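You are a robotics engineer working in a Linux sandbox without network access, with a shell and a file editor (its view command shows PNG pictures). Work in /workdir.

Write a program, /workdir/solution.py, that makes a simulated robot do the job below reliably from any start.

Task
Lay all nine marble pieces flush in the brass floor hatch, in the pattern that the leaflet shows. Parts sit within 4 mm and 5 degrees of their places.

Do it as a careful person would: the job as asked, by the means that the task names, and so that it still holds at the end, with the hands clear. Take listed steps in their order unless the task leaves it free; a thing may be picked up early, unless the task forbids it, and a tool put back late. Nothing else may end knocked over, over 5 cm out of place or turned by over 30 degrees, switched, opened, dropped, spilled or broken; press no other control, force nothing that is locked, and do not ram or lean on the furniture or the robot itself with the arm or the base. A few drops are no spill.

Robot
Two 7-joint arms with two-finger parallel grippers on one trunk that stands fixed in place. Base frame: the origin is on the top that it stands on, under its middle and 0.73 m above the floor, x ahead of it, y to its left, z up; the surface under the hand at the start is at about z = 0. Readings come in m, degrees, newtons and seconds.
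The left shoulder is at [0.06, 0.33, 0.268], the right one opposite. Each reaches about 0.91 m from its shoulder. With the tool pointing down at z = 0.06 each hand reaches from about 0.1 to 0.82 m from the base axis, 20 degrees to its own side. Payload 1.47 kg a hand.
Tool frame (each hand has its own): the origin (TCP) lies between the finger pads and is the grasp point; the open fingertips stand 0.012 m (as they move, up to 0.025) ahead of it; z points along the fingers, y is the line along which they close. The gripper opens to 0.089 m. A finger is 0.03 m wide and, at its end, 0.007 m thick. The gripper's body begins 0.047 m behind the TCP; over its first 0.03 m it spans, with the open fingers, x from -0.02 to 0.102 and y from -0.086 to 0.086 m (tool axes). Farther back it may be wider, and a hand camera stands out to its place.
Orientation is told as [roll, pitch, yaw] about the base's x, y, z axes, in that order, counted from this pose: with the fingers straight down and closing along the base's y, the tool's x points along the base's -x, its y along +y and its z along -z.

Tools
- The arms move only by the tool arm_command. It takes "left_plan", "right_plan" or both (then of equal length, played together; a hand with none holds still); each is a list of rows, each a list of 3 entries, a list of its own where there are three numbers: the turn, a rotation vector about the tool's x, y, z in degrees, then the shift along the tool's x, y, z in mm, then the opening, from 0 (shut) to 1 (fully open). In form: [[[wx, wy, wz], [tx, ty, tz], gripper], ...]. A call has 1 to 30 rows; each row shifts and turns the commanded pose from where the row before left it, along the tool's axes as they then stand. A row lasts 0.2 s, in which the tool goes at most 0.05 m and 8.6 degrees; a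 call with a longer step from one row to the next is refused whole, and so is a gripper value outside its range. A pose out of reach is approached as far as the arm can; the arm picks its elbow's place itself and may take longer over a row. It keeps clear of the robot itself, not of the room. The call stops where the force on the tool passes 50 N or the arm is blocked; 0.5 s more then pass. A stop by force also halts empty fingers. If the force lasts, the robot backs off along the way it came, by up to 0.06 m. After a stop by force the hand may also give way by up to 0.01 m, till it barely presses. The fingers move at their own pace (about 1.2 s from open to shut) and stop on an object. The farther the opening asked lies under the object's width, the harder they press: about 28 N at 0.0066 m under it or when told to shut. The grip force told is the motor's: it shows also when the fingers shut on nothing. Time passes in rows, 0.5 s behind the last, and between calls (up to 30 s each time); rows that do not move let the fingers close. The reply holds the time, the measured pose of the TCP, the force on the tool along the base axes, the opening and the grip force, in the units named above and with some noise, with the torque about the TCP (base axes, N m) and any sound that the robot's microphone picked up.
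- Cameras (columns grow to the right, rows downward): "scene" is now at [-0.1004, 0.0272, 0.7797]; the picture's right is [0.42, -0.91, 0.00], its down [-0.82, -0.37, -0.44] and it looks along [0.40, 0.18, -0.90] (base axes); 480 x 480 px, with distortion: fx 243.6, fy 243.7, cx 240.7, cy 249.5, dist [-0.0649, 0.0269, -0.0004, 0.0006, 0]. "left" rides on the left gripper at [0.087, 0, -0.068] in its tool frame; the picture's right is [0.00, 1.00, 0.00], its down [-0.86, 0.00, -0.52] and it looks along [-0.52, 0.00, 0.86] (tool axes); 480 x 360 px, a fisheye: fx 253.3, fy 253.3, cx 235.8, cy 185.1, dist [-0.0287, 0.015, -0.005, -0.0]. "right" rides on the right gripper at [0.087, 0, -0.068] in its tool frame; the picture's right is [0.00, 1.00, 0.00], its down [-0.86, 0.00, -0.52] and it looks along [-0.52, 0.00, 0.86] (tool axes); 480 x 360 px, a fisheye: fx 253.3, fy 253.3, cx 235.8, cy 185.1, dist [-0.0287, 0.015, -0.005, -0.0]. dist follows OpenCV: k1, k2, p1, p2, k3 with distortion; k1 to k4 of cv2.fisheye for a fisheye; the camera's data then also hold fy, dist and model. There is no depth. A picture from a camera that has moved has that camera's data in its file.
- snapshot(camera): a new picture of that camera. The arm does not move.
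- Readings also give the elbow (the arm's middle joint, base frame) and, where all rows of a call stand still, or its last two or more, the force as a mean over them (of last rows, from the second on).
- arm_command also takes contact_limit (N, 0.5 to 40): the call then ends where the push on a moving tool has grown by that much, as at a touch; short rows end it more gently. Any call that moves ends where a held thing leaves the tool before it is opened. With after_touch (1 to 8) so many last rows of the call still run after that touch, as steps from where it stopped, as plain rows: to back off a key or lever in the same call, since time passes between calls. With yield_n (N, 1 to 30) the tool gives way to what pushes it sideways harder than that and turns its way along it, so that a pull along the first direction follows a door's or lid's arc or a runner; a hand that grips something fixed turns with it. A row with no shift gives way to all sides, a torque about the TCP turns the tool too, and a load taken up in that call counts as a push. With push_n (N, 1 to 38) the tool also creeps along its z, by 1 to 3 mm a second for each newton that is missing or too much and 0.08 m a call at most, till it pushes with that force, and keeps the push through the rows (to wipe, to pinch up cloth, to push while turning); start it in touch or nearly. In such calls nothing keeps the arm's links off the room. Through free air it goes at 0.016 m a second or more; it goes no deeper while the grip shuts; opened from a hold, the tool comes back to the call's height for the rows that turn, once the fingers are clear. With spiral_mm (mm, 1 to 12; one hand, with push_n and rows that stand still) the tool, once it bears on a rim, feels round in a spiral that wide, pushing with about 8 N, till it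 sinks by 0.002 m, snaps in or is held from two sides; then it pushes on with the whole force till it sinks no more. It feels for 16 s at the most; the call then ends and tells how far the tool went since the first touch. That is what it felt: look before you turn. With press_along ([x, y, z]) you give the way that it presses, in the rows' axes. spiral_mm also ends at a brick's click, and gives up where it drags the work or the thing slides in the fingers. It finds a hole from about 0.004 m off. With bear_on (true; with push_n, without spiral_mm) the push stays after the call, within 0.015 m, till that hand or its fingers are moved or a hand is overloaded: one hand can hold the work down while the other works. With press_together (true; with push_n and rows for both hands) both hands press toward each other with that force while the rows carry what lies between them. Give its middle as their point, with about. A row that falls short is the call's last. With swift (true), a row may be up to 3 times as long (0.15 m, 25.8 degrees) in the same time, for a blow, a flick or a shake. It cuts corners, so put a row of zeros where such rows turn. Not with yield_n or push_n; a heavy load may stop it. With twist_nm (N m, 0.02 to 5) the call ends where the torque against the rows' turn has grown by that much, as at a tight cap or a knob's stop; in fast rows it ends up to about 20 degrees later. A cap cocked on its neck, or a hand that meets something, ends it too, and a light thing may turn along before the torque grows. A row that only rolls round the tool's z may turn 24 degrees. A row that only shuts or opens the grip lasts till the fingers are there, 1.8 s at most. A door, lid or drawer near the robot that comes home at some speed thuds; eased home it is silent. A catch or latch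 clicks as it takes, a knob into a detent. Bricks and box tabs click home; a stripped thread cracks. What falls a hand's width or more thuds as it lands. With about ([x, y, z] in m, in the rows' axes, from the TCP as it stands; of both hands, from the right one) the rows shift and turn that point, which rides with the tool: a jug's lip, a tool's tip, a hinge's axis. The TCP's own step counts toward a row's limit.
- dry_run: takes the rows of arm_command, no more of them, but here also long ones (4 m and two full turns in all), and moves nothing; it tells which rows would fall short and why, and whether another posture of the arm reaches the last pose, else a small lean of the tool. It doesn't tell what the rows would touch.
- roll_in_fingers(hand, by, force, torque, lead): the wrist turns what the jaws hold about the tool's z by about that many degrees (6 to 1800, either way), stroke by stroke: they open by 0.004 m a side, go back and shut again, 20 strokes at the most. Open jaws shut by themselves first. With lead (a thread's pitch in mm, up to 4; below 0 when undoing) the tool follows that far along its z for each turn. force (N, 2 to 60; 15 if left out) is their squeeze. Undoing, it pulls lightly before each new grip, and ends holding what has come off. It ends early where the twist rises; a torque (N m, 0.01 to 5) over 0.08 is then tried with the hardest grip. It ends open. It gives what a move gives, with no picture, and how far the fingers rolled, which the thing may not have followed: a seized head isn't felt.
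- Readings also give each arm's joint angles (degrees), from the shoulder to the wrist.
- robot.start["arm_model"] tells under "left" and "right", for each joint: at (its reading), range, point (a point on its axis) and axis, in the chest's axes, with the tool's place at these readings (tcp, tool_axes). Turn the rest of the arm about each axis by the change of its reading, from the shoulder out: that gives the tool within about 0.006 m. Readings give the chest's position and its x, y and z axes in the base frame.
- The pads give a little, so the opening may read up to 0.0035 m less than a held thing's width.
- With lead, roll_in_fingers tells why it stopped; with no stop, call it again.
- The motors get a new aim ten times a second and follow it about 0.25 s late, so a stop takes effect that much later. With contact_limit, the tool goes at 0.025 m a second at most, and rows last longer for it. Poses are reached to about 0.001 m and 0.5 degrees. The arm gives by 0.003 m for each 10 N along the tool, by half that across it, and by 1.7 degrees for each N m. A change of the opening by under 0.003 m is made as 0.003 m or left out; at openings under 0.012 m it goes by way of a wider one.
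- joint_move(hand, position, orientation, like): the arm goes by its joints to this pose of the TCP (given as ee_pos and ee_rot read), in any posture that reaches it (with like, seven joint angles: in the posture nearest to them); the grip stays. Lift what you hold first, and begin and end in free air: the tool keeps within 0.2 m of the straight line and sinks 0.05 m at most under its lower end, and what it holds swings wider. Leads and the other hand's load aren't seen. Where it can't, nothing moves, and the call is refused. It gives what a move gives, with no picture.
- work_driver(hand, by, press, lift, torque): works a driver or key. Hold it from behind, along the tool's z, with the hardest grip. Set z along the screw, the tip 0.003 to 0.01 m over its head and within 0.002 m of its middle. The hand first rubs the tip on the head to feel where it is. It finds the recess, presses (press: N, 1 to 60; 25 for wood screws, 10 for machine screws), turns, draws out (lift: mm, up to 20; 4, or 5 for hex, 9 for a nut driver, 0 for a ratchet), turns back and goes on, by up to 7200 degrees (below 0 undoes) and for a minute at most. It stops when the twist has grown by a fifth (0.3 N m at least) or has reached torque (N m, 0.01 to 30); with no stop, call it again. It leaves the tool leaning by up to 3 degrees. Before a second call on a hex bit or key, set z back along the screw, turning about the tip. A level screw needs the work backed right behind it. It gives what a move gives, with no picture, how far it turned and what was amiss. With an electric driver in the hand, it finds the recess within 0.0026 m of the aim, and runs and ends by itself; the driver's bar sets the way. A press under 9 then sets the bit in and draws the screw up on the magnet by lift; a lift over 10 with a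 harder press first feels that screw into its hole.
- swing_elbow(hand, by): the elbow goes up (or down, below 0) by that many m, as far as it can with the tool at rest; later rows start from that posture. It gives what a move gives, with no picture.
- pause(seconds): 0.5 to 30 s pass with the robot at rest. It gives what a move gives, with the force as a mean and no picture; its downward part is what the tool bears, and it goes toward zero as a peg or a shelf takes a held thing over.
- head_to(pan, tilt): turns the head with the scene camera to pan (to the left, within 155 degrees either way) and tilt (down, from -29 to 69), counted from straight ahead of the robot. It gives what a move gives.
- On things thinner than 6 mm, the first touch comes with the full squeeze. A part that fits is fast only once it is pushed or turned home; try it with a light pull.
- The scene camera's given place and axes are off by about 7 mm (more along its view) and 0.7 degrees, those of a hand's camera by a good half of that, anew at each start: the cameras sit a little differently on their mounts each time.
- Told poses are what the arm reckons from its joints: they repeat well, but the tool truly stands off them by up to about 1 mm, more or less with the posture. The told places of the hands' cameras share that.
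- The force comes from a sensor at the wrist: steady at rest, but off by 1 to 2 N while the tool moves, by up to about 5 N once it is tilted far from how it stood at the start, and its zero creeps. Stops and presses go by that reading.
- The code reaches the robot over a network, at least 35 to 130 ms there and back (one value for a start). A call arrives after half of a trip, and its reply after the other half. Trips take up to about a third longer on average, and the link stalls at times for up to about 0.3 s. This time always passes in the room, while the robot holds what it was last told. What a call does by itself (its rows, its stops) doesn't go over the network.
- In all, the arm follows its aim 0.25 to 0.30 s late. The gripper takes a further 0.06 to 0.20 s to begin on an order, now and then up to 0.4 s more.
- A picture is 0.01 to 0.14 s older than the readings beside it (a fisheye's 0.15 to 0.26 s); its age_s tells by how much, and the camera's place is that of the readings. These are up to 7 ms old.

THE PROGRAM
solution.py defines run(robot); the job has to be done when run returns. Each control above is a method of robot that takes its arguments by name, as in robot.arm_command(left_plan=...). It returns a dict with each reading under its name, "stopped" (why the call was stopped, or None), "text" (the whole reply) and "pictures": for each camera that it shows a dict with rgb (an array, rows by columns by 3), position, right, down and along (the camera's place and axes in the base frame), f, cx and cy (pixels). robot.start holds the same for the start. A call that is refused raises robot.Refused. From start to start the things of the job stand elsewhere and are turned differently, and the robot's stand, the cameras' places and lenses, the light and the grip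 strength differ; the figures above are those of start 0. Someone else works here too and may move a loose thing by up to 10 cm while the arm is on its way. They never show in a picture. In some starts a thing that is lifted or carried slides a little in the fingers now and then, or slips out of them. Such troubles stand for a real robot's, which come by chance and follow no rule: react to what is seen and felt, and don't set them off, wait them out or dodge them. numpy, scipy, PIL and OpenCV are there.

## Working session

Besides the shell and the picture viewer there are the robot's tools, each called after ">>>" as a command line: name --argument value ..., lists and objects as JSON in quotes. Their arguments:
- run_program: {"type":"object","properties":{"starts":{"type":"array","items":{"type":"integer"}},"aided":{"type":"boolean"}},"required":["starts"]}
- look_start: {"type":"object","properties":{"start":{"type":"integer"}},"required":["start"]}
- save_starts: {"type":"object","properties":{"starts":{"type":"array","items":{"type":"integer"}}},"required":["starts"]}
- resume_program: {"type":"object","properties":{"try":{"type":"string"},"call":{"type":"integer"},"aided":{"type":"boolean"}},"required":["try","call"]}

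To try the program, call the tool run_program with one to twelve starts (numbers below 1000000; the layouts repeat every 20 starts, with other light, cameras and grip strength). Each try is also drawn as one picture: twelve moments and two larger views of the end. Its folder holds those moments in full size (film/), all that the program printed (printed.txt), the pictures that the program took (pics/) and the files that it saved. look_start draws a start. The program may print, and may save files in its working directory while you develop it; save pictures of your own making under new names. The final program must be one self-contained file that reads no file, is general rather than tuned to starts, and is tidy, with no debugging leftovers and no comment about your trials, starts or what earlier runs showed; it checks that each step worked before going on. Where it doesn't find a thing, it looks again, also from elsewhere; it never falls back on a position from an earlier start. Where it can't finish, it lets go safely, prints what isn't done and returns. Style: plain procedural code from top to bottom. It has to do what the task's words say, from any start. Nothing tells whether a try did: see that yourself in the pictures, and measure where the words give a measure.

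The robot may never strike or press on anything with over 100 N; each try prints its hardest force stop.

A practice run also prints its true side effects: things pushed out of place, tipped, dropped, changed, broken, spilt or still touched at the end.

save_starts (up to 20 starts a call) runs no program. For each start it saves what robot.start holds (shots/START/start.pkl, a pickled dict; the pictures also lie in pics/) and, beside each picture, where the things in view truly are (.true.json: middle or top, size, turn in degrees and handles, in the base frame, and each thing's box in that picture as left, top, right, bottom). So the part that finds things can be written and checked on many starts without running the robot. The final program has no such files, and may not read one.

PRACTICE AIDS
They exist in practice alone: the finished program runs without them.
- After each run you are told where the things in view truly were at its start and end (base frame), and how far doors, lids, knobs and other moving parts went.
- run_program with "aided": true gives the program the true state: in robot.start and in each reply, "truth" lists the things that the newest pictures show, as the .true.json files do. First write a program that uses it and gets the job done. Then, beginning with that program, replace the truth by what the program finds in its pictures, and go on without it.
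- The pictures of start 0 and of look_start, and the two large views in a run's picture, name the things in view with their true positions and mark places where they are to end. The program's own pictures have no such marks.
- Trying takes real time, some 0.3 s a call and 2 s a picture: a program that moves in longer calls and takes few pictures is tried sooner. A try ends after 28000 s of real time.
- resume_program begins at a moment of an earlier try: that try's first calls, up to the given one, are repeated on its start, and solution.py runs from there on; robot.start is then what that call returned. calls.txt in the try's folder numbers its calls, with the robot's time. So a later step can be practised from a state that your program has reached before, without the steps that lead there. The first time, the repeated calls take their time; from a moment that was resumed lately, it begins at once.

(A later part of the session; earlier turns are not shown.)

```bash
cd /workdir && cat src/c_find.py src/d_move.py
```

```text
# ---------------------------------------------------------------- finding things

WORKSPACE = np.array([[0.0, -0.5], [0.64, 0.72]])
CELL = 2 * MM
BRASS_REDNESS = 1.13


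def likeness(kind, rgb):
    """A value that is higher by 1 or more on a thing of this kind than on what lies round it."""
    tone = np.sqrt(np.maximum(rgb, 0) + 10)
    if kind == "hatch":
        return (tone[..., 1] - tone[..., 2]) / 1.5
    if kind == "white":
        return tone.min(-1) / 1.3
    if kind == "black":
        return -tone.max(-1) / 1.3
    return (tone[..., 0] - tone[..., 1]) / 0.8


def probes(kind):
    """Pairs of points just inside and just outside the outline of a kind."""
    outline = RIM_OUTER * SQUARE if kind == "hatch" else OUTLINE[kind]
    spacing, gap = {"hatch": (20 * MM, 5 * MM), "strip": (10 * MM, 3 * MM)}.get(kind, (8 * MM, 3 * MM))
    points, sides = along_outline(outline, spacing, 5 * MM)
    normals = side_normals(outline)[sides]
    return at_height(points - gap * normals, 0.0), at_height(points + gap * normals, 0.0)


def contrast(view, kind, T):
    """The share of a piece's outline along which the view shows the right step in colour."""
    inner, outer = (to_pixels(view, apply(T, p + [0, 0, THICK / 2]))[:, None] for p in probes(kind))
    seen = (sample(view["clear"], inner, cv2.INTER_NEAREST) & sample(view["clear"], outer, cv2.INTER_NEAREST)) > 0
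    step = likeness(kind, sample(view["image"], inner)) - likeness(kind, sample(view["image"], outer))
    return float(np.mean(np.clip(step, -0.5, 1) * seen))


def tones_on(view, kind, T):
    """The tones of those points on a piece's top that are in view."""
    points = np.vstack([probes(kind)[0] * scale for scale in (0.4, 0.8)]) + [0, 0, THICK / 2]
    pixels = to_pixels(view, apply(T, points))[:, None]
    seen = sample(view["clear"], pixels, cv2.INTER_NEAREST)[:, 0] > 0
    return np.sqrt(sample(view["image"], pixels)[seen, 0] + 10)


def has_colour(view, kind, T):
    """Whether the view shows the kind's colour at that pose.

    Amber is redder than brass, or pink under glare. The tiles are grey, and glare leaves part of a black one dark.
    """
    tones = tones_on(view, kind, T)
    if len(tones) < 10:
        return False
    red, green, blue = np.median(tones, 0)
    if kind in ("strip", "diamond"):
        pink = red - green * view["brass"] / BRASS_REDNESS > max(0.8, 0.75 * (green - blue))
        return pink or red / green > view["brass"] + 0.045
    darkest = np.percentile(tones.mean(1), 15) / np.sqrt(np.median(view["image"][view["clear"] > 0]) + 10)
    return np.ptp([red, green, blue]) < 2.4 and (darkest > 0.95 if kind == "white" else darkest < 1.03)


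def candidates(view, kind, count, area=WORKSPACE):
    """The places in the area where the view, seen from above, looks most like the kind: (score, x, y, yaw)."""
    pad = 64
    xs, ys = (np.arange(low - pad * CELL, high + pad * CELL, CELL) for low, high in area.T)
    pixels = to_pixels(view, np.stack(np.broadcast_arrays(xs[:, None], ys, RIM_TOP), -1))
    seen = sample(view["clear"], pixels, cv2.INTER_NEAREST) > 0
    value = np.where(seen, likeness(kind, sample(view["image"], pixels)), np.nan).astype(np.float32)
    shape = (len(xs) - 2 * pad, len(ys) - 2 * pad)
    best, best_yaw = np.zeros(shape, np.float32), np.zeros(shape)
    period, step = {"hatch": (90, 3), "strip": (360, 4), "diamond": (90, 15)}.get(kind, (360, 10))
    for yaw in range(0, period, step):
        inner, outer = (np.rint(apply(pose(yaw=yaw), p)[:, :2] / CELL).astype(int) + pad for p in probes(kind))
        score = np.zeros(shape, np.float32)
        for (a, b), (c, d) in zip(inner, outer):
            difference = value[a:a + shape[0], b:b + shape[1]] - value[c:c + shape[0], d:d + shape[1]]
            score += np.clip(cv2.patchNaNs(difference, 0.0), -0.5, 1)
        best_yaw[score > best] = yaw
        best = np.maximum(best, score)
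    best = cv2.GaussianBlur(best / len(inner), (0, 0), 0.7)
    found = []
    for _ in range(count):
        i, j = np.unravel_index(np.argmax(best), shape)
        if best[i, j] > 0.45:
            found.append((float(best[i, j]), xs[i + pad], ys[j + pad], best_yaw[i, j]))
        cv2.circle(best, (int(j), int(i)), 14, 0, -1)
    return found


def find_hatch(view):
    """The pose of the middle of the hatch's rim, with its x axis as near to straight ahead as may be."""
    for score, x, y, yaw in candidates(view, "hatch", 1):
        if score > 0.6:
            return pose(x, y, RIM_TOP, wrap(yaw, 90))
    return None


def find_leaflet(view):
    """The pose of the middle of the leaflet's foot, from the pale sheet's outline round its drawings."""
    along, sheet = np.linspace(0.05, 0.95, 9), LEAFLET[[1, 3]] - LEAFLET[0]
    spots = [(u, v) for u in along for v in (0, 1)] + [(u, v) for u in (0, 1) for v in along]
    outward = np.array([[(u == 1) - 1.0 * (u == 0), (v == 1) - 1.0 * (v == 0)] for u, v in spots]) * [0.02, 0.03]
    inner, outer = (LEAFLET[0] + (np.array(spots) + sign * outward) @ sheet for sign in (-0.6, 1))
    drawings = LEAFLET[0] + np.array([[u, v] for u in (0.14, 0.38, 0.62, 0.86) for v in (0.2, 0.62)]) @ sheet
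    tone = np.sqrt(view["image"] + 10)
    bright = tone.sum(2)
    warm = cv2.GaussianBlur(tone[..., 0] - tone[..., 2], (0, 0), 2)
    warm -= np.median(warm)
    feet = np.array([[x, y, 0] for x in np.arange(0.3, 0.75, 0.006) for y in np.arange(-0.3, 0.6, 0.008)])
    best = (0.45, None)
    for yaw in range(-36, 37, 3):
        spots_in, spots_out, spots_drawn = (to_pixels(view, feet[:, None] + apply(pose(yaw=yaw), p))
                                            for p in (inner, outer, drawings))
        score = 0.7 * np.clip((sample(bright, spots_in) - sample(bright, spots_out)) / 3, -0.5, 1).mean(1)
        score += 0.3 * np.clip(sample(warm, spots_drawn), 0, 1).mean(1)
        if score.max() > best[0]:
            best = (score.max(), pose(*feet[np.argmax(score)], yaw))
    return best[1]


def support_of(fitted):
    return fitted[1]


def level_pose(T, z):
    return pose(T[0, 3], T[1, 3], z, yaw_of(T))


def fit_piece(views, kind, guess, shift=3 * MM, any_way_round=False):
    """Fits a loose piece, which may lie flat or lean on something. Gives its pose and support."""
    turns = {"strip": (0, 180), "diamond": (0,)}.get(kind, (0, 90, 180, 270)) if any_way_round else (0,)
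    doubt = [shift, shift, 3 * MM, 10, 4, 2] if kind == "strip" else [shift, shift, 3 * MM, 9, 9, 5]
    first = max((fit(views, EDGES[kind], guess @ pose(yaw=turn), doubt) for turn in turns), key=support_of)
    leaning, support = max(first, fit(views, EDGES[kind], first[0], doubt), key=support_of)
    flat = fit(views, EDGES[kind], level_pose(leaning, leaning[2, 3]), [1.5 * MM, 1.5 * MM, 3 * MM, 0, 0, 1.5])
    # What leans stands on the table or higher, and rises by at least the thickness of a board.
    underside = apply(leaning, at_height(OUTLINE[kind], -THICK / 2))[:, 2]
    if np.ptp(underside) > 6 * MM and underside.min() > -3 * MM and support > support_of(flat) + 0.04:
        return leaning, support
    return flat


def gap_between(a, b):
    """The width of the gap between two convex outlines; below 0 where they overlap."""
    def beyond(first, second):
        normals = side_normals(first)
        return ((second @ normals.T).min(0) - (first * normals).sum(1)).max()
    return max(beyond(a, b), beyond(b, a))


def footprint(kind, T):
    outline = apply(T, at_height(OUTLINE[kind], 0.0))[:, :2]
    return outline if T[2, 2] > 0 else outline[::-1]


def find_pieces(views, kind, count, taken, area=WORKSPACE):
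    """Up to count pieces of a kind, best first, that do not coincide with any of the taken (kind, pose)."""
    spots = [spot for view in views for spot in candidates(view, kind, count + 5, area)]
    guesses = []
    for _, x, y, yaw in sorted(spots, reverse=True):
        guess = pose(x, y, RIM_TOP - THICK / 2, yaw)
        if not any(apart(guess, other) < 8 * MM for other in guesses + [T for k, T in taken if k == kind]):
            guesses.append(guess)
    scored = []
    for guess in guesses[:2 * count + 4]:
        T, support = fit_piece(views, kind, guess, 4 * MM, any_way_round=True)
        colour = max(contrast(view, kind, T) * has_colour(view, kind, T) for view in views)
        if support > 0.6 and colour > 0.55 and -2 * MM < T[2, 3] < 50 * MM:
            scored.append((support + colour, T))
    found = []
    for _, T in sorted(scored, key=lambda s: -s[0]):
        others = taken + [(kind, other) for other in found]
        if all(gap_between(footprint(kind, T), footprint(k, other)) > -6 * MM or T[2, 3] > other[2, 3] + 7 * MM
               for k, other in others):
            found.append(T)
    return found[:count]


# ---------------------------------------------------------------- moving the hands

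SIDE = {"left": 1, "right": -1}
OTHER = {"left": "right", "right": "left"}
SHOULDER = {hand: np.array([0.06, 0.33 * side, 0.268]) for hand, side in SIDE.items()}
DOWN = np.diag([-1.0, 1.0, -1.0, 1.0])
FULL_OPENING = 89 * MM
CARRY_HEIGHT = 0.078
# At this height the fingers pass over the leaflet and the wrist stays under the shelf on the wall.
TOP_HEIGHT = 0.3

# What the program knows: the last reading and the busy hand; each hand's opening, its camera's mount and how red
# brass looks to it; the poses of the hatch and the leaflet; the loose pieces and the filled places;
# finds that a closer look did not bear out, tool poses that failed, and the drags and presses already made.
known = {}


def reading(hand, name):
    return known["reading"][hand + "_" + name]


def wrench(hand):
    return np.concatenate([reading(hand, "wrist_force"), reading(hand, "wrist_torque")])


def tool_pose(hand):
    roll, pitch, yaw = reading(hand, "ee_rot")
    return pose(*reading(hand, "ee_pos"), yaw, pitch, roll) @ DOWN


def upright(x, y, z, heading, lean=0.0):
    """A tool pose pointing down; with lean the camera's side rises."""
    return pose(x, y, z, heading, lean) @ DOWN


def heading_of(tool):
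    return yaw_of(tool @ DOWN)


def raised(T, by):
    return pose(z=by) @ T


def raised_to(T, height):
    return raised(T, max(0.0, height - T[2, 3]))


def backed_off(tool, by):
    return tool @ pose(z=-by)


def mismatch(a, b):
    """How far two poses are apart, with a turn counted at an arm of 0.1 m."""
    step = step_of(inverse(a) @ b)
    return np.linalg.norm(step[:3]) + 0.1 * np.linalg.norm(step[3:])


def bearing(hand, tool):
    x, y = tool[:2, 3] - SHOULDER[hand][:2]
    return np.degrees(np.arctan2(y, x))


def wrist_angle(hand, tool):
    """Where the wrist stands in its one turn of travel, from 0 to 360."""
    return (heading_of(tool) - bearing(hand, tool)) % 360


def interpolate(hand, waypoints, step=40 * MM, turn_step=8.0):
    """Poses from the tool through the waypoints, turning the way round that the wrist allows."""
    path = [tool_pose(hand)]
    wrist = 180 + SIDE[hand] * reading(hand, "joint angles")[6]
    wrist += wrap(wrist_angle(hand, path[0]) - wrist)
    for goal in waypoints:
        start = path[-1]
        turn = wrap(heading_of(goal) - heading_of(start))
        wrist += turn - wrap(bearing(hand, goal) - bearing(hand, start))
        detour = 360 * (int(wrist < -12) - int(wrist > 372)) * (mismatch(start, goal) > 40 * MM)
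        turn, wrist = turn + detour, wrist + detour
        lean = step_of(inverse(pose(yaw=turn) @ start) @ goal) * [0, 0, 0, 1, 1, 1]
        distance = np.linalg.norm(goal[:3, 3] - start[:3, 3])
        count = int(np.ceil(max(distance / step, (abs(turn) + np.degrees(np.linalg.norm(lean))) / turn_step) - 1e-6))
        for share in np.arange(1, count + 1) / max(count, 1):
            T = pose(yaw=turn * share) @ start @ nudge(lean * share)
            T[:3, 3] = start[:3, 3] + share * (goal[:3, 3] - start[:3, 3])
            path.append(T)
    return path


def rows_of(path, opening):
    steps = [step_of(inverse(a) @ b) for a, b in zip(path, path[1:])]
    grip = float(np.clip(opening / FULL_OPENING, 0, 1))
    return [[np.degrees(s[3:]).tolist(), (s[:3] / MM).tolist(), grip] for s in steps]


def move(robot, hand, waypoints, step=40 * MM, settle=0, **limits):
    """Moves through the waypoints and rests for settle rows. Tells whether the hand got there unhindered."""
    path = interpolate(hand, waypoints, step)
    path += [path[-1]] * settle
    for first in range(0, len(path) - 1, 30):
        part = path[first:first + 31]
        known["reading"] = robot.arm_command(**{hand + "_plan": rows_of(part, known["opening"][hand])}, **limits)
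        if known["reading"]["stopped"] or mismatch(part[-1], tool_pose(hand)) > 12 * MM:
            return False
    return True


def creep(robot, hand, waypoints, force=3.0, step=1.5 * MM):
    """Moves slowly and stops at a touch. Tells whether nothing was touched."""
    return move(robot, hand, waypoints, step, contact_limit=force)


def set_opening(robot, hand, opening):
    known["opening"][hand] = opening
    move(robot, hand, [], settle=1)


def in_reach(robot, hand, waypoints):
    path = interpolate(hand, waypoints, 80 * MM, 30.0)
    if len(path) > 31:
        path = interpolate(hand, waypoints, 300 * MM, 90.0)
    if len(path) < 2:
        return True
    try:
        return "fall short" not in robot.dry_run(**{hand + "_plan": rows_of(path, known["opening"][hand])})["text"]
    except robot.Refused:
        return False


def look(robot, hand):
    picture = robot.snapshot(camera=hand)["pictures"][hand]
    view = make_view(picture, known["mount"][hand], tool_pose(hand), reading(hand, "gripper_width"))
    return dict(view, brass=known["brass"][hand])


def look_from_head(robot):
    return dict(make_view(robot.snapshot(camera="scene")["pictures"]["scene"]), brass=BRASS_REDNESS)


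def gate(hand):
    """A high pose in front of the hand's own shoulder, where the elbow swings freely."""
    return upright(0.3, 0.27 * SIDE[hand], TOP_HEIGHT, 90 * SIDE[hand])


def rest(hand):
    return upright(0.22, 0.58 * SIDE[hand], TOP_HEIGHT, 90 * SIDE[hand])


def parked(hand):
    return mismatch(tool_pose(hand), rest(hand)) < 15 * MM


def raise_elbow(robot, hand):
    known["reading"] = robot.swing_elbow(hand=hand, by=0.3)


def park(robot, hand):
    """Takes the hand up and out to its own side, with the elbow upright."""
    if not parked(hand):
        move(robot, hand, [raised_to(tool_pose(hand), TOP_HEIGHT)])
        if move(robot, hand, [gate(hand), rest(hand)]):
            raise_elbow(robot, hand)


def take_turn(robot, hand):
    """Makes room for this hand, and brings it forward if it is parked."""
    park(robot, OTHER[hand])
    known["busy"] = hand
    if parked(hand):
        move(robot, hand, [gate(hand)])
        raise_elbow(robot, hand)


# ---------------------------------------------------------------- keeping clear

def lattice(xs, ys, zs, spacing):
    return box(*(np.linspace(a, b, 2 + int(abs(b - a) / spacing)) for a, b in (xs, ys, zs)))


# The gripper's knuckles, its camera and the wrist, as points in the tool frame.
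HAND_BODY = np.vstack([lattice((-0.02, 0.02), (-0.086, 0.086), (-0.047, -0.11), 0.03),
                       lattice((0.02, 0.105), (-0.04, 0.04), (-0.047, -0.12), 0.03),
                       lattice((-0.045, 0.045), (-0.05, 0.05), (-0.11, -0.3), 0.05)])


def distance_to(points, outline, T, bottom, top):
    """How far the points keep from a prism on the outline; below 0 where one is inside."""
    local = apply(inverse(T), points)
    normals = side_normals(outline)
    beside = (local[:, :2] @ normals.T - (outline * normals).sum(1)).max(1)
    return np.maximum(beside, np.maximum(bottom - local[:, 2], local[:, 2] - top)).min()


def room_by_leaflet(points):
    section = np.array([[0.0, 0.0], [0.193, 0.0], LEAFLET[2, ::2]])
    return distance_to(points, section, known["leaflet"] @ pose(roll=90), -0.21, 0.21)


def room_by_robot(hand, points):
    """How far the points keep from the arm's own foot, from the other arm and from the head's post."""
    columns = np.array([SHOULDER[hand][:2], SHOULDER[OTHER[hand]][:2], [0.0, 0.0]])
    return (np.linalg.norm(points[:, None, :2] - columns, axis=2) - [0.066, 0.1, 0.05]).min()


def room_by_pieces(points, pieces):
    """How far the points keep from the pieces (kind, pose) and from the hatch's walls."""
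    wall = np.array([[RIM_OUTER, RIM_OUTER], [WALL, RIM_OUTER], [WALL, -RIM_OUTER], [RIM_OUTER, -RIM_OUTER]])
    room = [distance_to(points, wall, known["hatch"] @ pose(yaw=yaw), -RIM_TOP, 0.0) for yaw in (0, 90, 180, 270)]
    return min(room + [distance_to(points, OUTLINE[kind], T, -THICK / 2, THICK / 2) for kind, T in pieces])


def wrist_of(tool):
    return tool[:3, 3] - 0.247 * tool[:3, 2]


def room_in_reach(hand, tool):
    """How far the wrist keeps from the arm's folded and stretched limits, and from the other arm."""
    own, other = wrist_of(tool) - SHOULDER[hand], wrist_of(tool) - SHOULDER[OTHER[hand]]
    span = np.hypot(np.hypot(*own[:2]) - 0.076, own[2])
    return min(span - 0.095, 0.645 - span, np.hypot(*other[:2]) - 0.24)


def awkwardness(hand, tool):
    """Small for a tool pose with room to spare, more as it gets tight, infinite where it can't be."""
    body = apply(tool, HAND_BODY)
    leaflet, reach, columns = room_by_leaflet(body), room_in_reach(hand, tool), room_by_robot(hand, body)
    floor = body[:, 2].min() - 33 * MM
    if leaflet < 5 * MM or reach < 0 or columns < 0 or floor < 0:
        return np.inf
    wrist = abs(wrist_angle(hand, tool) - 180)
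    shortfalls = [1 - leaflet / 0.06, 1 - reach / 0.04, 1 - columns / 0.04, 1 - floor / 0.025, (wrist - 155) / 40]
    return sum(max(0.0, s) for s in shortfalls) + np.hypot(*(tool[:3, 3] - SHOULDER[hand])[:2])


def take_route(robot, hand, goal, height, load, onward):
    """Goes to the goal by the first route, at that height or more, that is clear of the leaflet and in reach."""
    start, body = tool_pose(hand), np.vstack([HAND_BODY, load])
    at_start, at_goal = (room_by_leaflet(apply(T, body)) for T in (start, goal))
    needed = min(27 * MM, at_start, at_goal) - 2 * MM
    if at_goal < 3 * MM:
        return False
    middle = (start[1, 3] + goal[1, 3]) / 2
    spots = [(0.3, start[1, 3]), (0.26, middle), (0.27, 0.05), (0.3, middle)]
    for level in (height, max(height, 0.15), TOP_HEIGHT):
        up, over = (raised_to(T, level) for T in (start, goal))
        turns = [[upright(*spot, up[2, 3], heading_of(T)) for T in (start, goal)] for spot in spots]
        routes = [[up] + turn + [over, goal] for turn in [[]] + turns]
        clear = [route for route in routes
                 if min(room_by_leaflet(apply(T, body)) for T in interpolate(hand, route)) > needed]
        for route in clear[:1] + clear[1:][-1:]:
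            if in_reach(robot, hand, route + list(onward)):
                return move(robot, hand, route, settle=1)
    return False


def travel(robot, hand, goal, height=CARRY_HEIGHT, load=np.zeros((0, 3)), onward=()):
    """Goes to the goal at that height or more. Tells whether the hand got there.

    The load is what the hand holds, as points in the tool frame; the onward poses have to be in reach too.
    An elbow that a reach close to the shoulder has swung aside is set upright before a long way.
    """
    start = tool_pose(hand)
    elbow = apply(pose(yaw=-bearing(hand, start)), reading(hand, "elbow") - SHOULDER[hand])
    if abs(elbow[1]) > 0.13 and apart(start, goal) > 0.08:
        height, spot = max(height, CARRY_HEIGHT), start.copy()
        spot[:3, 3] = *gate(hand)[:2, 3], max(height, start[2, 3])
        if take_route(robot, hand, spot, height, load, ()):
            raise_elbow(robot, hand)
        elif known["reading"]["stopped"]:
            return False
    return take_route(robot, hand, goal, height, load, onward)
```

```bash
cd /workdir && cat src/e_survey.py src/g_job.py
```

```text
# ---------------------------------------------------------------- getting to know the table

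# The leaflet's steps: the kind of piece and its places in the hatch's frame.
STEPS = [("strip", [pose(62.5 * MM, 0, -THICK / 2, 90), pose(-62.5 * MM, 0, -THICK / 2, -90)]),
         ("strip", [pose(0, 62.5 * MM, -THICK / 2, 180), pose(0, -62.5 * MM, -THICK / 2, 0)]),
         ("white", [pose(25 * MM, -25 * MM, -THICK / 2, -90), pose(-25 * MM, 25 * MM, -THICK / 2, 90)]),
         ("black", [pose(25 * MM, 25 * MM, -THICK / 2, 0), pose(-25 * MM, -25 * MM, -THICK / 2, 180)]),
         ("diamond", [pose(0, 0, -THICK / 2, 45)])]
PLACES = [(step, kind, T) for step, (kind, poses) in enumerate(STEPS) for T in poses]
HATCH_DOUBT = [1.5 * MM, 1.5 * MM, 0.7 * MM, 0.1, 0.1, 0.5]


def in_hatch(T):
    """The base frame's pose of a pose in the hatch's frame."""
    return level_pose(known["hatch"], RIM_TOP) @ T


def laid_pieces(but=None):
    return [(PLACES[place][1], in_hatch(PLACES[place][2])) for place in known["laid"] if place != but]


def missing(kind):
    """How many pieces of the kind are neither laid nor known to lie somewhere."""
    return sum(k == kind for _, k, _ in PLACES) - sum(k == kind for k, _ in laid_pieces() + known["loose"])


def spot_hatch(robot):
    """Finds the hatch and the leaflet with the head camera, turning the head if need be."""
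    for pan, tilt in ((20, 62), (40, 55), (0, 55), (-25, 55), (15, 40)):
        known["reading"] = robot.head_to(pan=pan, tilt=tilt)
        view = look_from_head(robot)
        hatch, leaflet = find_hatch(view), find_leaflet(view)
        if hatch is not None:
            known["hatch"] = hatch
            known["leaflet"] = pose(hatch[0, 3] + 0.15, hatch[1, 3]) if leaflet is None else leaflet
            if leaflet is not None:
                break
    return known["hatch"] is not None


def follow_hatch(view):
    """Measures the hatch anew, searching the whole view if it has been moved. Tells whether it was seen."""
    T, support = fit([view], EDGES["hatch"], known["hatch"], HATCH_DOUBT)
    if support < 0.6:
        guess = find_hatch(view)
        if guess is None:
            return False
        guess = guess @ pose(yaw=90 * round(wrap(yaw_of(known["hatch"]) - yaw_of(guess)) / 90))
        T, support = fit([view], EDGES["hatch"], guess, [4 * MM, 4 * MM, 3 * MM, 0.1, 0.1, 2])
    if support > 0.5:
        known["hatch"] = level_pose(T, T[2, 3])
    return support > 0.5


def measure_leaflet(views):
    guesses = [known["leaflet"] @ pose(x, y) for x in np.arange(-0.06, 0.061, 0.015) for y in (-0.03, 0, 0.03)]
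    T, support = max((fit(views, EDGES["leaflet"], guess, [8 * MM, 10 * MM, 0, 0, 0, 3]) for guess in guesses),
                     key=support_of)
    if support > 0.55:
        known["leaflet"] = T


def calibrate(robot, hand):
    """Measures the hand camera's mount on the hatch. Tells whether the views then agree."""
    take_turn(robot, hand)
    known["mount"][hand], views = np.eye(4), []
    for heading, height in ((45, 0.2), (0, 0.1), (90, 0.09), (135, 0.15)):
        x, y, _ = known["hatch"][:3, 3]
        if travel(robot, hand, upright(x, y, height, SIDE[hand] * heading), height):
            views.append(look(robot, hand))
            if len(views) == 1 and not follow_hatch(views[0]):
                return False
    result = fit_mount(views, level_pose(known["hatch"], RIM_TOP))
    if result is None:
        return False
    mount, hatch = result
    views = [dict(view, pose=view["pose"] @ mount) for view in views]
    known["mount"][hand], known["hatch"] = mount, level_pose(hatch, RIM_TOP)
    measure_leaflet(views)
    floor = tones_on(views[0], "white", in_hatch(pose(z=-THICK / 2)))
    if len(floor) > 0:
        known["brass"][hand] = np.median(floor[:, 0] / floor[:, 1])
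    fits = [fit([view], EDGES["hatch"], hatch, HATCH_DOUBT)[0] for view in views]
    return max(apart(T, hatch) for T in fits) < 1.5 * MM


def around(T, radius=0.16):
    return T[:2, 3] + np.array([[-radius], [radius]])


def false_finds():
    """The finds that a closer look has twice not borne out."""
    return [(kind, T) for i, (kind, T) in enumerate(known["doubted"])
            if any(k == kind and apart(T, other) < 15 * MM for k, other in known["doubted"][:i])]


def without_leaflet(view):
    """The view with the leaflet blanked out band by band, so that its drawings aren't taken for pieces."""
    for y in np.linspace(-0.175, 0.175, 6):
        view = cover(view, apply(known["leaflet"] @ pose(y=y), LEAFLET * [1, 1 / 6, 1]))
    return view


def note_pieces(views, area=WORKSPACE):
    """Adds the missing pieces that the views show to the loose ones."""
    views = [without_leaflet(view) for view in views]
    for kind in OUTLINE:
        if missing(kind) > 0:
            found = find_pieces(views, kind, missing(kind), laid_pieces() + known["loose"] + false_finds(), area)
            known["loose"] += [(kind, T) for T in found]


def look_from(robot, hand, stations):
    """Views from those of the stations that the hand can get to."""
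    take_turn(robot, hand)
    known["opening"][hand] = FULL_OPENING
    views = [look(robot, hand) for station in stations if travel(robot, hand, station, min(0.2, station[2, 3]))]
    if not views:
        park(robot, hand)
    return views


def survey(robot, hand, shift=0.0):
    """Looks over the hand's side of the table from three places."""
    side = SIDE[hand]
    stations = [upright(x + shift, known["hatch"][1, 3] + side * (out - 2 * shift), 0.26, side * 90, 20)
                for x, out in ((0.33, 0.17), (0.27, 0.3), (0.33, 0.43))]
    note_pieces(look_from(robot, hand, stations))


def look_around(robot, hand, T):
    """Looks at the table round a pose from two sides."""
    x, y = np.clip(T[0, 3], 0.24, known["leaflet"][0, 3] - 0.06), T[1, 3]
    stations = [upright(x, y, 0.17, SIDE[hand] * heading) for heading in (135, 45)]
    note_pieces(look_from(robot, hand, stations), around(T))


def search(robot, kind):
    """Looks for the missing pieces of a kind from more and more places, beginning under the busy hand."""
    busy = known["busy"]
    for T in (tool_pose(busy), known["hatch"]):
        if missing(kind) > 0:
            look_around(robot, busy, T)
    for shift in (0.0, 0.05, -0.05):
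        for hand in (known["busy"], OTHER[known["busy"]]):
            if missing(kind) > 0:
                survey(robot, hand, shift)
    if missing(kind) > 0:
        known["doubted"] = []
        park(robot, known["busy"])
        note_pieces([look_from_head(robot)])


# ---------------------------------------------------------------- the job

MOST_TRIES = 45


def get_ready(robot):
    """Finds the hatch, sets up both hand cameras and looks for the pieces. Tells whether the hatch was found."""
    for hand in ("left", "right", "left"):
        park(robot, hand)
    if not spot_hatch(robot):
        return False
    for hand in ("right", "left"):
        for _ in range(3):
            if calibrate(robot, hand):
                break
            park(robot, hand)
            spot_hatch(robot)
        survey(robot, hand)
    return True


def empty_places():
    return [place for place in range(len(PLACES)) if place not in known["laid"]]


def carry_out(robot, index, hand, grasp, place):
    kind, T = known["loose"][index]
    take_turn(robot, hand)
    known["opening"][hand] = WIDTH[kind] + JAW_PLAY
    first, *onward = [viewpoint(hand, T @ grasp, number) for number in range(3)] + [T @ grasp]
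    if not travel(robot, hand, first, 0.11, onward=onward):
        known["failed"].append((hand, T @ grasp))
        park(robot, hand)
        return
    held = pick(robot, hand, index, grasp)
    if held is None:
        known["failed"].append((hand, T @ grasp))
    elif place is None:
        set_aside(robot, hand, kind, held)
    else:
        lay(robot, hand, kind, held, place)


def advance(robot):
    """One try at the leaflet's earliest unfinished step. Pieces that lie in the hatch's way come first."""
    step, kind, _ = PLACES[empty_places()[0]]
    places = [place for place in empty_places() if PLACES[place][0] == step]
    if missing(kind) > 0:
        search(robot, kind)
    astray = [i for i, (k, T) in enumerate(known["loose"]) if gap_between(footprint(k, T), hatch_footprint()) < -3 * MM]
    for index in astray:
        for place in empty_places():
            if lies_at(*known["loose"][index], place) and known["pressed"].count(place) < 2:
                known["pressed"].append(place)
                hand, _ = hover_over(robot, known["loose"].pop(index)[1])
                if hand is not None:
                    make_flush(robot, hand, place)
                return
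    wanted = astray or [i for i, (k, _) in enumerate(known["loose"]) if k == kind]
    plan = best_plan(wanted, places)
    if plan is not None:
        carry_out(robot, *plan)
    elif wanted:
        drag_clear(robot, wanted[0])


def inspect(robot):
    """Looks at the hatch from two sides and takes places that show the wrong colour for empty again."""
    hand = known["busy"]
    x, y, _ = known["hatch"][:3, 3]
    views = look_from(robot, hand, [upright(x, y, 0.13, SIDE[hand] * heading) for heading in (135, 90, 45)])
    if any(follow_hatch(view) for view in views[::-1]):
        known["laid"] = [place for place, (kind, T) in zip(known["laid"], laid_pieces())
                         if any(has_colour(view, kind, T) for view in views)]


def withdraw(robot, hand):
    """Sets down what the hand may still hold, and parks it."""
    width = reading(hand, "gripper_width")
    if width > known["opening"][hand] + 6 * MM:
        creep(robot, hand, [raised(tool_pose(hand), 25 * MM - tool_pose(hand)[2, 3])], 3, 3 * MM)
        set_opening(robot, hand, width + JAW_PLAY)
    park(robot, hand)


def run(robot):
    known.update(reading=robot.start, busy="left", hatch=None, leaflet=None,
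                 loose=[], laid=[], doubted=[], failed=[], pressed=[], dragged=[],
                 opening={hand: FULL_OPENING for hand in SIDE}, mount={hand: np.eye(4) for hand in SIDE},
                 brass={hand: BRASS_REDNESS for hand in SIDE})
    try:
        for _ in range(MOST_TRIES if get_ready(robot) else 0):
            advance(robot)
            if not empty_places():
                inspect(robot)
            if not empty_places():
                break
    except robot.Refused as refusal:
        print("The robot refused a call:", refusal)
    for hand in (known["busy"], OTHER[known["busy"]]):
        withdraw(robot, hand)
    if known["hatch"] is None:
        print("Not done: the hatch was not found.")
    elif empty_places():
        print("Not done: these pieces are not laid:", ", ".join(PLACES[place][1] for place in empty_places()))
    else:
        print("All nine pieces are laid.")
```

```bash
cd /workdir && cat src/f_handle.py
```

```text
# ---------------------------------------------------------------- choosing a piece and a grasp

WIDTH = {kind: np.ptp(outline[:, 1]) for kind, outline in OUTLINE.items()}
JAW_PLAY = 10 * MM
# The fingertips take only the top of a piece, so that its lower part can enter the hatch.
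GRIP_DEPTH = 9 * MM
# Leans of the tool and depths of the grip: for cramped spots, and for pieces that lie half sunk between others.
OTHER_GRIPS = [(lean, 12 * MM) for lean in (15, -15, 30, 45)] + [(0, 5 * MM)]
# How far off its middle a piece may be taken.
OFFSETS = {"strip": MM * np.arange(-45, 46, 15), "white": MM * np.arange(-12, 13, 12),
           "black": MM * np.arange(-12, 13, 12), "diamond": [0.0]}


def grasp_pose(kind, turn, offset=0.0, lean=0.0, depth=GRIP_DEPTH):
    """The tool's pose in a piece's frame, with the fingertips that deep below the piece's top."""
    tip = THICK / 2 - depth + 15 * MM * abs(np.sin(np.radians(lean)))
    return pose(yaw=turn) @ pose(offset, 0, tip, 0, lean) @ pose(z=fingertip_reach(WIDTH[kind])) @ DOWN


def finger_points(kind):
    """The room that the fingers need beside a piece, as points in the tool frame."""
    half, tip = WIDTH[kind] / 2, fingertip_reach(WIDTH[kind])
    pad = lattice((-15 * MM, 15 * MM), (half + MM, half + JAW_PLAY / 2 + 8 * MM), (tip, tip - 24 * MM), 6 * MM)
    return np.vstack([pad, pad * [1, -1, 1]])


def trouble(hand, tool):
    """The awkwardness of a tool pose, and more for each failure with the wrist there or in that very pose."""
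    near = [T for h, T in known["failed"] if h == hand and np.linalg.norm(wrist_of(T) - wrist_of(tool)) < 25 * MM]
    return awkwardness(hand, tool) + sum(2 + 1.5 * (mismatch(T, tool) < 20 * MM) for T in near)


def spins(kind):
    """The turns that leave a kind's outline as it is."""
    return [pose(yaw=turn) for turn in ((0, 90, 180, 270) if kind == "diamond" else (0,))]


def others_than(index):
    return laid_pieces() + known["loose"][:index] + known["loose"][index + 1:]


def turns_of(kind):
    return (0, 180) if kind == "strip" else (0, 90, 180, 270)


def room_for_fingers(kind, tool, others):
    return room_by_pieces(apply(tool, finger_points(kind)), others)


def grasps_of(kind, T, others, grips):
    """The grasps on a piece that have room for the fingers, as (cost, grasp)."""
    grasps = []
    for turn, offset, (lean, depth) in itertools.product(turns_of(kind), OFFSETS[kind], grips):
        grasp = grasp_pose(kind, turn, offset, lean, depth)
        room = room_for_fingers(kind, T @ grasp, others)
        if room > 0:
            cost = 2 * max(0.0, 1 - room / (5 * MM)) + 80 * abs(offset) + abs(lean) / 30 + 3 * (depth < GRIP_DEPTH)
            grasps.append((cost + tilt_of(T) / 100, grasp))
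    return grasps


def hatch_footprint():
    return apply(known["hatch"], at_height(RIM_OUTER * SQUARE, 0.0))[:, :2]


def best_plan(indices, places):
    """The best way to take one of the loose pieces to one of the places, as (piece, hand, grasp, place).

    A piece that can't go straight there is first fetched to a better spot; its place is then None.
    """
    plans = []
    for index in indices:
        kind, T = known["loose"][index]
        for grips, targets in (([(0, GRIP_DEPTH)], [p for p in places if PLACES[p][1] == kind]), (OTHER_GRIPS, [])):
            for cost, grasp in grasps_of(kind, T, others_than(index), grips):
                for hand in SIDE:
                    pick = cost + trouble(hand, T @ grasp) + 0.3 * (hand != known["busy"])
                    plans.append((pick + 8, index, hand, grasp, None))
                    for place in targets if pick < np.inf else ():
                        put = min(trouble(hand, in_hatch(PLACES[place][2] @ S @ grasp)) for S in spins(kind))
                        plans.append((pick + put, index, hand, grasp, place))
    best = min(plans, key=lambda plan: plan[0], default=(np.inf,))
    return best[1:] if best[0] < np.inf else None


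# ---------------------------------------------------------------- picking

def sight_piece(views, index):
    """Measures a loose piece anew. Tells whether it still lies where it was thought to."""
    kind, before = known["loose"][index]
    T, support = fit_piece(views[-1:], kind, before, any_way_round=len(views) == 1)
    if support < 0.55 or sum(not has_colour(view, kind, T) for view in views) > 1:
        known["doubted"].append(known["loose"].pop(index))
        note_pieces(views[-1:], around(before))
        return False
    T = fit_piece(views, kind, T)[0] if len(views) > 1 else T
    known["loose"][index] = (kind, T)
    return mismatch(level_pose(before, 0.0), level_pose(T, 0.0)) < 25 * MM


def at_rest(T):
    """The pose of a flat piece with its height set to that of the table's or a board's top, if it is near."""
    z = min((THICK / 2, THICK), key=lambda level: abs(level - T[2, 3]))
    return level_pose(T, z) if tilt_of(T) < 0.5 and abs(z - T[2, 3]) < 3 * MM else T


def holding(hand, kind):
    return known["opening"][hand] < WIDTH[kind] and abs(reading(hand, "gripper_width") - WIDTH[kind] + MM) < 4 * MM


def viewpoint(hand, tool, number):
    """The poses to look from on the way to a grasp: from either side of the piece, then from close by."""
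    distance, swing = ((0.11, 30), (0.07, -30), (0.04, 0))[number]
    wrist = wrist_angle(hand, tool)
    swung = backed_off(tool, distance) @ pose(yaw=wrist - np.clip(wrist + swing, 0, 360))
    return swung if awkwardness(hand, swung) < np.inf else backed_off(tool, distance)


def pick(robot, hand, index, grasp):
    """Takes a piece that the hand hovers over. Gives its pose in the tool frame, or None."""
    kind, views = known["loose"][index][0], []
    for number in range(3):
        if number > 0:
            move(robot, hand, [viewpoint(hand, known["loose"][index][1] @ grasp, number)], settle=1)
        views.append(look(robot, hand))
        if not sight_piece(views, index):
            return None
    tool = at_rest(known["loose"][index][1]) @ grasp
    if creep(robot, hand, [backed_off(tool, 14 * MM)], 4, 15 * MM):
        creep(robot, hand, [tool])
    if mismatch(tool_pose(hand), tool) < 4 * MM:
        set_opening(robot, hand, WIDTH[kind] - 12 * MM)
        if holding(hand, kind):
            slide = step_of(inverse(tool) @ tool_pose(hand)) * [1, 0, 1, 0, 1, 0]
            move(robot, hand, [backed_off(tool, 12 * MM)], step=6 * MM)
            if holding(hand, kind):
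                del known["loose"][index]
                return inverse(grasp @ nudge(slide))
        set_opening(robot, hand, WIDTH[kind] + JAW_PLAY)
    move(robot, hand, [backed_off(tool_pose(hand), 45 * MM)])
    return None


def sight_held(view, kind, held):
    """Measures how the piece sits in the fingers, where it may have slid or pivoted. None if it isn't seen."""
    tool, axes = view["tool"], np.abs(held[:3, :3].T)
    best = (None, 0.45)
    for slide, sag, pivot, roll, bonus in ((1.0, 2.5, 1.5, 0.5, 0.0), (4, 4, 7, 3, -0.06)):
        doubt = np.concatenate([axes @ [slide, 0.7, sag] * MM, axes @ [roll, pivot, 0.5]])
        T, support = fit([dict(view, clear=view["lens"])], EDGES[kind], tool @ held, doubt)
        seen = inverse(tool) @ T
        if support + bonus > best[1] and seen[2, 3] > held[2, 3] - 3 * MM:
            best = (seen, support + bonus)
    return best[0]


def let_go(robot, hand, kind):
    """Opens just so far that the piece slides down between the pads, and withdraws."""
    set_opening(robot, hand, WIDTH[kind] + 2.5 * MM)
    set_opening(robot, hand, WIDTH[kind] + 8 * MM)
    move(robot, hand, [backed_off(tool_pose(hand), 22 * MM)], step=11 * MM)


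def put_down(robot, hand, kind, held):
    """Lowers the held piece onto whatever lies under it and lets go."""
    tool = tool_pose(hand)
    if creep(robot, hand, [raised(tool, THICK + 6 * MM - (tool @ held)[2, 3])], 2.5, 4 * MM):
        creep(robot, hand, [raised(tool, THICK / 2 - 2 * MM - (tool @ held)[2, 3])], 2.5)
    if holding(hand, kind):
        known["loose"].append((kind, tool_pose(hand) @ held))
    let_go(robot, hand, kind)


def set_aside(robot, hand, kind, held):
    """Puts the held piece down on the nearest free spot where it is easy to take upright."""
    now = tool_pose(hand) @ held
    things = [footprint(k, T) for k, T in known["loose"]] + [hatch_footprint()]
    spots = []
    for x in np.arange(0.18, 0.45, 0.015):
        for y in known["hatch"][1, 3] + np.arange(-0.36, 0.36, 0.015):
            for yaw in (yaw_of(now), yaw_of(now) + wrap(90 - yaw_of(now), 180)):
                T = pose(x, y, THICK, yaw)
                room = min(gap_between(footprint(kind, T), other) for other in things)
                if room > 22 * MM:
                    ease = min(awkwardness(h, T @ grasp_pose(kind, turn)) for h in SIDE for turn in (0, 180))
                    cost = ease + awkwardness(hand, T @ inverse(held)) + 3 * mismatch(now, T) - 10 * min(room, 0.04)
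                    spots.append((cost, T @ inverse(held)))
    for _, tool in sorted(spots, key=lambda spot: spot[0])[:40:4]:
        if travel(robot, hand, raised(tool, 30 * MM), tool[2, 3] + 40 * MM, apply(held, corners(kind)), [tool]):
            break
        if not holding(hand, kind):
            return
    put_down(robot, hand, kind, held)


# ---------------------------------------------------------------- laying

# How far toward the middle of the hatch the pieces of each step enter, where there is room for that.
ENTRY_MARGIN = MM * np.array([2.0, 0.0, 2.5, 0.0, 0.0])
# Where a push on a piece's inner faces ends, in the piece's frame; x points back from the face.
PUSH_ENDS = {"strip": [pose(0, 11 * MM, 0, 90)],
             "white": [pose(-22.5 * MM, 2 * MM, 0, 180), pose(2 * MM, -22.5 * MM, 0, -90)],
             "black": [pose(-13.5 * MM, -13.5 * MM, 0, -135)], "diamond": []}
SHUT_TIPS = lattice((-15 * MM, 15 * MM), (-7 * MM, 7 * MM), (fingertip_reach(0.0), 0.0), 5 * MM)


def inward(T, by):
    return pose(*(-by * unit(T[:2, 3]))) @ T


def align(robot, hand, kind, held, target):
    """Brings the held piece to hover over the target, a pose in the hatch's frame.

    Gives the piece's pose in the tool frame, or None where it can't be laid as it is held.
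    """
    for attempt in range(6):
        tool = in_hatch(target) @ inverse(held)
        hover = raised(tool, THICK + 4 * MM)
        way = mismatch(hover, tool_pose(hand))
        if tilt_of(tool) > 8:
            return None
        if attempt > 0 and way < 3 * MM:
            return held
        if way > 35 * MM:
            arrived = travel(robot, hand, raised(hover, 16 * MM), CARRY_HEIGHT, apply(held, corners(kind)), [tool])
        else:
            arrived = move(robot, hand, [raised(hover, 3 * MM), hover], 4 * MM, settle=1, contact_limit=4)
        if not arrived or not holding(hand, kind):
            return None
        view = look(robot, hand)
        held = sight_held(view, kind, held)
        if held is None or not follow_hatch(cover(view, apply(view["tool"] @ held, corners(kind)))):
            return None
    return None


def seat(robot, hand, kind, goal):
    """Lowers the held piece to the goal, giving way to what pushes it sideways. Tells whether it got there."""
    move(robot, hand, [raised_to(goal, tool_pose(hand)[2, 3] - MM)], settle=3)
    free = wrench(hand)
    creep(robot, hand, [goal])
    aim, felt, stalls = goal.copy(), np.zeros(6), 0
    for push in range(12):
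        x, y, z = tool_pose(hand)[:3, 3]
        aim = pose(yaw=2 * felt[5]) @ aim
        aim[:3, 3] = x + 0.25 * MM * felt[0], y + 0.25 * MM * felt[1], max(goal[2, 3], z - (2.2 + 0.15 * push) * MM)
        move(robot, hand, [aim], 1.5 * MM, settle=3)
        felt, height = wrench(hand) - free, tool_pose(hand)[2, 3]
        sideways, tipping = np.linalg.norm(felt[:2]), np.linalg.norm(felt[3:5])
        stalls = stalls + 1 if height > z - 0.2 * MM else 0
        if not holding(hand, kind) or tipping > 0.27 or felt[2] > 13:
            return False
        if height < goal[2, 3] + 1.2 * MM and felt[2] < 3.5 and sideways < 2.5 and tipping < 0.12:
            return True
        if stalls == 3:
            break
    return False


def fingertip(T, heading, height):
    """The tool's pose with its shut fingertips over a pose in the hatch's frame, that high over the rim."""
    x, y, _ = in_hatch(T)[:3, 3]
    return upright(x, y, RIM_TOP + height + fingertip_reach(0.0), heading)


def press_home(robot, hand, place):
    """Presses on a place with shut fingers. Tells whether a piece lies there level with the rim."""
    flush = fingertip(inward(PLACES[place][2], 2 * MM), heading_of(tool_pose(hand)), 0.0)
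    set_opening(robot, hand, 0.0)
    creep(robot, hand, [raised(flush, 18 * MM), raised(flush, 8 * MM)], 4, 5 * MM)
    for force in (10, 22):
        creep(robot, hand, [raised(flush, -force * 0.35 * MM)], force)
        proud = tool_pose(hand)[2, 3] - flush[2, 3]
        if proud < 1.5 * MM:
            break
    move(robot, hand, [raised(flush, max(proud, 0.0) + 12 * MM)])
    return abs(proud) < 1.8 * MM


def snug(robot, hand, place):
    """Pushes a piece in the hatch out against the rim or the border, wherever the fingertips fit beside it.

    Tells whether it got there.
    """
    _, kind, T = PLACES[place]
    for face in PUSH_ENDS[kind]:
        ways = []
        for turn, half in ((90, 7 * MM), (-90, 7 * MM), (0, 15 * MM), (180, 15 * MM)):
            heading = yaw_of(in_hatch(T @ face)) + turn
            start, end = (fingertip(T @ face @ pose(x=half + gap), heading, -7 * MM) for gap in (12 * MM, 0.0))
            if room_by_pieces(apply(start, SHUT_TIPS), laid_pieces(but=place)) > 2 * MM:
                ways.append((awkwardness(hand, end) + 5 * mismatch(start, tool_pose(hand)), start, end))
        cost, start, end = min(ways, key=lambda way: way[0], default=(np.inf, None, None))
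        if cost == np.inf:
            continue
        known["opening"][hand] = 0.0
        over = raised(start, 19 * MM)
        if not travel(robot, hand, over, over[2, 3], onward=[start]):
            continue
        if creep(robot, hand, [start], 4, 3 * MM):
            for _ in range(3):
                if creep(robot, hand, [end], 6) or apart(tool_pose(hand), end) < 2 * MM:
                    break
        short = np.linalg.norm((tool_pose(hand) - end)[:3, 3])
        move(robot, hand, [pose(*(0.25 * (start - end)[:3, 3])) @ raised(tool_pose(hand), by) for by in (0.0, 19 * MM)])
        if short > 4 * MM:
            return False
    return True


def make_flush(robot, hand, place):
    """Presses the piece under the hand home and pushes it outward; where both work, its place counts as filled."""
    move(robot, hand, [raised_to(tool_pose(hand), RIM_TOP + THICK + 30 * MM)])
    if press_home(robot, hand, place) and snug(robot, hand, place):
        known["laid"].append(place)


def lay(robot, hand, kind, held, place):
    """Brings the held piece into its place and lets go of it there, or else somewhere safe."""
    step, _, T = PLACES[place]
    entry = inward(T, ENTRY_MARGIN[step])
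    spin = min(spins(kind), key=lambda S: trouble(hand, in_hatch(entry @ S) @ inverse(held)))
    tips = box([-15 * MM, 15 * MM], [-WIDTH[kind] / 2, WIDTH[kind] / 2], [fingertip_reach(WIDTH[kind])])
    for x, y in MM * np.array([(0, 0), (0, 0), (1.5, 0), (-1.5, 0), (0, 1.5), (0, -1.5)]):
        target = entry @ pose(x, y) @ spin
        seen = align(robot, hand, kind, held, target)
        if seen is None:
            break
        held = seen
        tool = in_hatch(target) @ inverse(held)
        lift = RIM_TOP + 1.5 * MM - apply(tool, tips)[:, 2].min()
        if lift > THICK - 3 * MM:
            break
        if seat(robot, hand, kind, raised(tool, lift)):
            let_go(robot, hand, kind)
        if not holding(hand, kind):
            break
        move(robot, hand, [raised_to(tool_pose(hand), tool[2, 3] + THICK + 8 * MM)], 5 * MM)
    if holding(hand, kind):
        known["failed"].append((hand, in_hatch(T @ spin) @ inverse(held)))
        set_aside(robot, hand, kind, held)
        for other in known["laid"]:
            snug(robot, hand, other)
    elif apart(tool_pose(hand) @ held, in_hatch(T)) < 10 * MM:
        make_flush(robot, hand, place)


# ---------------------------------------------------------------- pieces that went astray

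def lies_at(kind, T, place):
    """Whether a loose piece lies in a place, or is about to drop into it."""
    _, wanted, goal = PLACES[place]
    turn = min(abs(wrap(yaw_of(in_hatch(goal @ S)) - yaw_of(T))) for S in spins(wanted))
    return kind == wanted and apart(T, in_hatch(goal)) < 9 * MM and turn < 10 and T[2, 3] < RIM_TOP + 3 * MM


def touch_pose(T):
    """The handiest way to set shut fingertips on a piece's middle, as (hand, tool pose)."""
    x, y, z = apply(T, np.array([0.0, 0.0, THICK / 2]))
    ways = [(hand, upright(x, y, z + fingertip_reach(0.0), yaw_of(T) + turn)) for hand in SIDE for turn in (0, 180)]
    return min(ways, key=lambda way: trouble(*way) + 0.3 * (way[0] != known["busy"]))


def hover_over(robot, T):
    """Brings shut fingertips over a piece. Gives the hand and the tool's pose at the touch, or None twice."""
    hand, tool = touch_pose(T)
    if awkwardness(hand, tool) == np.inf:
        return None, None
    take_turn(robot, hand)
    known["opening"][hand] = 0.0
    arrived = travel(robot, hand, raised(tool, 25 * MM), 0.1, onward=[tool])
    known["failed"].append((hand, tool))
    return (hand, tool) if arrived else (None, None)


def best_drag(kind, T, others):
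    """The shortest free way to where a piece leaves room for the fingers, other than those already tried."""
    waist = at_height(along_outline(OUTLINE[kind], 8 * MM)[0], 0.0)

    def gain(shift):
        moved = pose(*shift) @ T
        fingers = max(room_for_fingers(kind, moved @ grasp_pose(kind, turn, offset), others) - 0.05 * abs(offset)
                      for turn in turns_of(kind)[:2] for offset in OFFSETS[kind])
        way = min(room_by_pieces(apply(pose(*(shift * share)) @ T, waist), others) for share in (0.3, 0.6, 1))
        leaflet = room_by_leaflet(apply(moved, waist)) - 20 * MM
        tried = sum(apart(T, start) < 20 * MM and unit(shift) @ unit(past) > 0.5 for start, past in known["dragged"])
        return min(fingers, 5 * MM) + 3 * min(way, leaflet, 0.0) - 0.08 * np.linalg.norm(shift) - 15 * MM * tried

    headings = np.append(yaw_of(T) + np.arange(0, 360, 22.5), yaw_of(known["hatch"]) + np.arange(0, 360, 90))
    shifts = [length * MM * pose(yaw=heading)[:2, 0] for length in (8, 16, 24, 35, 50, 70) for heading in headings]
    return max(shifts, key=gain)


def drag_clear(robot, index):
    """Drags a piece that leaves no room for the fingers by its top."""
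    shift = best_drag(*known["loose"][index], others_than(index))
    kind, T = known["loose"].pop(index)
    hand, tool = hover_over(robot, T)
    if hand is None:
        known["doubted"].append((kind, T))
        return
    if creep(robot, hand, [raised(tool, -5 * MM)], 3, 2 * MM):
        known["doubted"] += [(kind, T)] * 2
    else:
        known["dragged"].append((T, shift))
        pressed = raised(tool_pose(hand), -2 * MM)
        move(robot, hand, [pressed], settle=1)
        move(robot, hand, [pose(*(1.25 * shift)) @ pressed], 3 * MM, contact_limit=15)
    move(robot, hand, [raised(tool_pose(hand), 30 * MM)])
```

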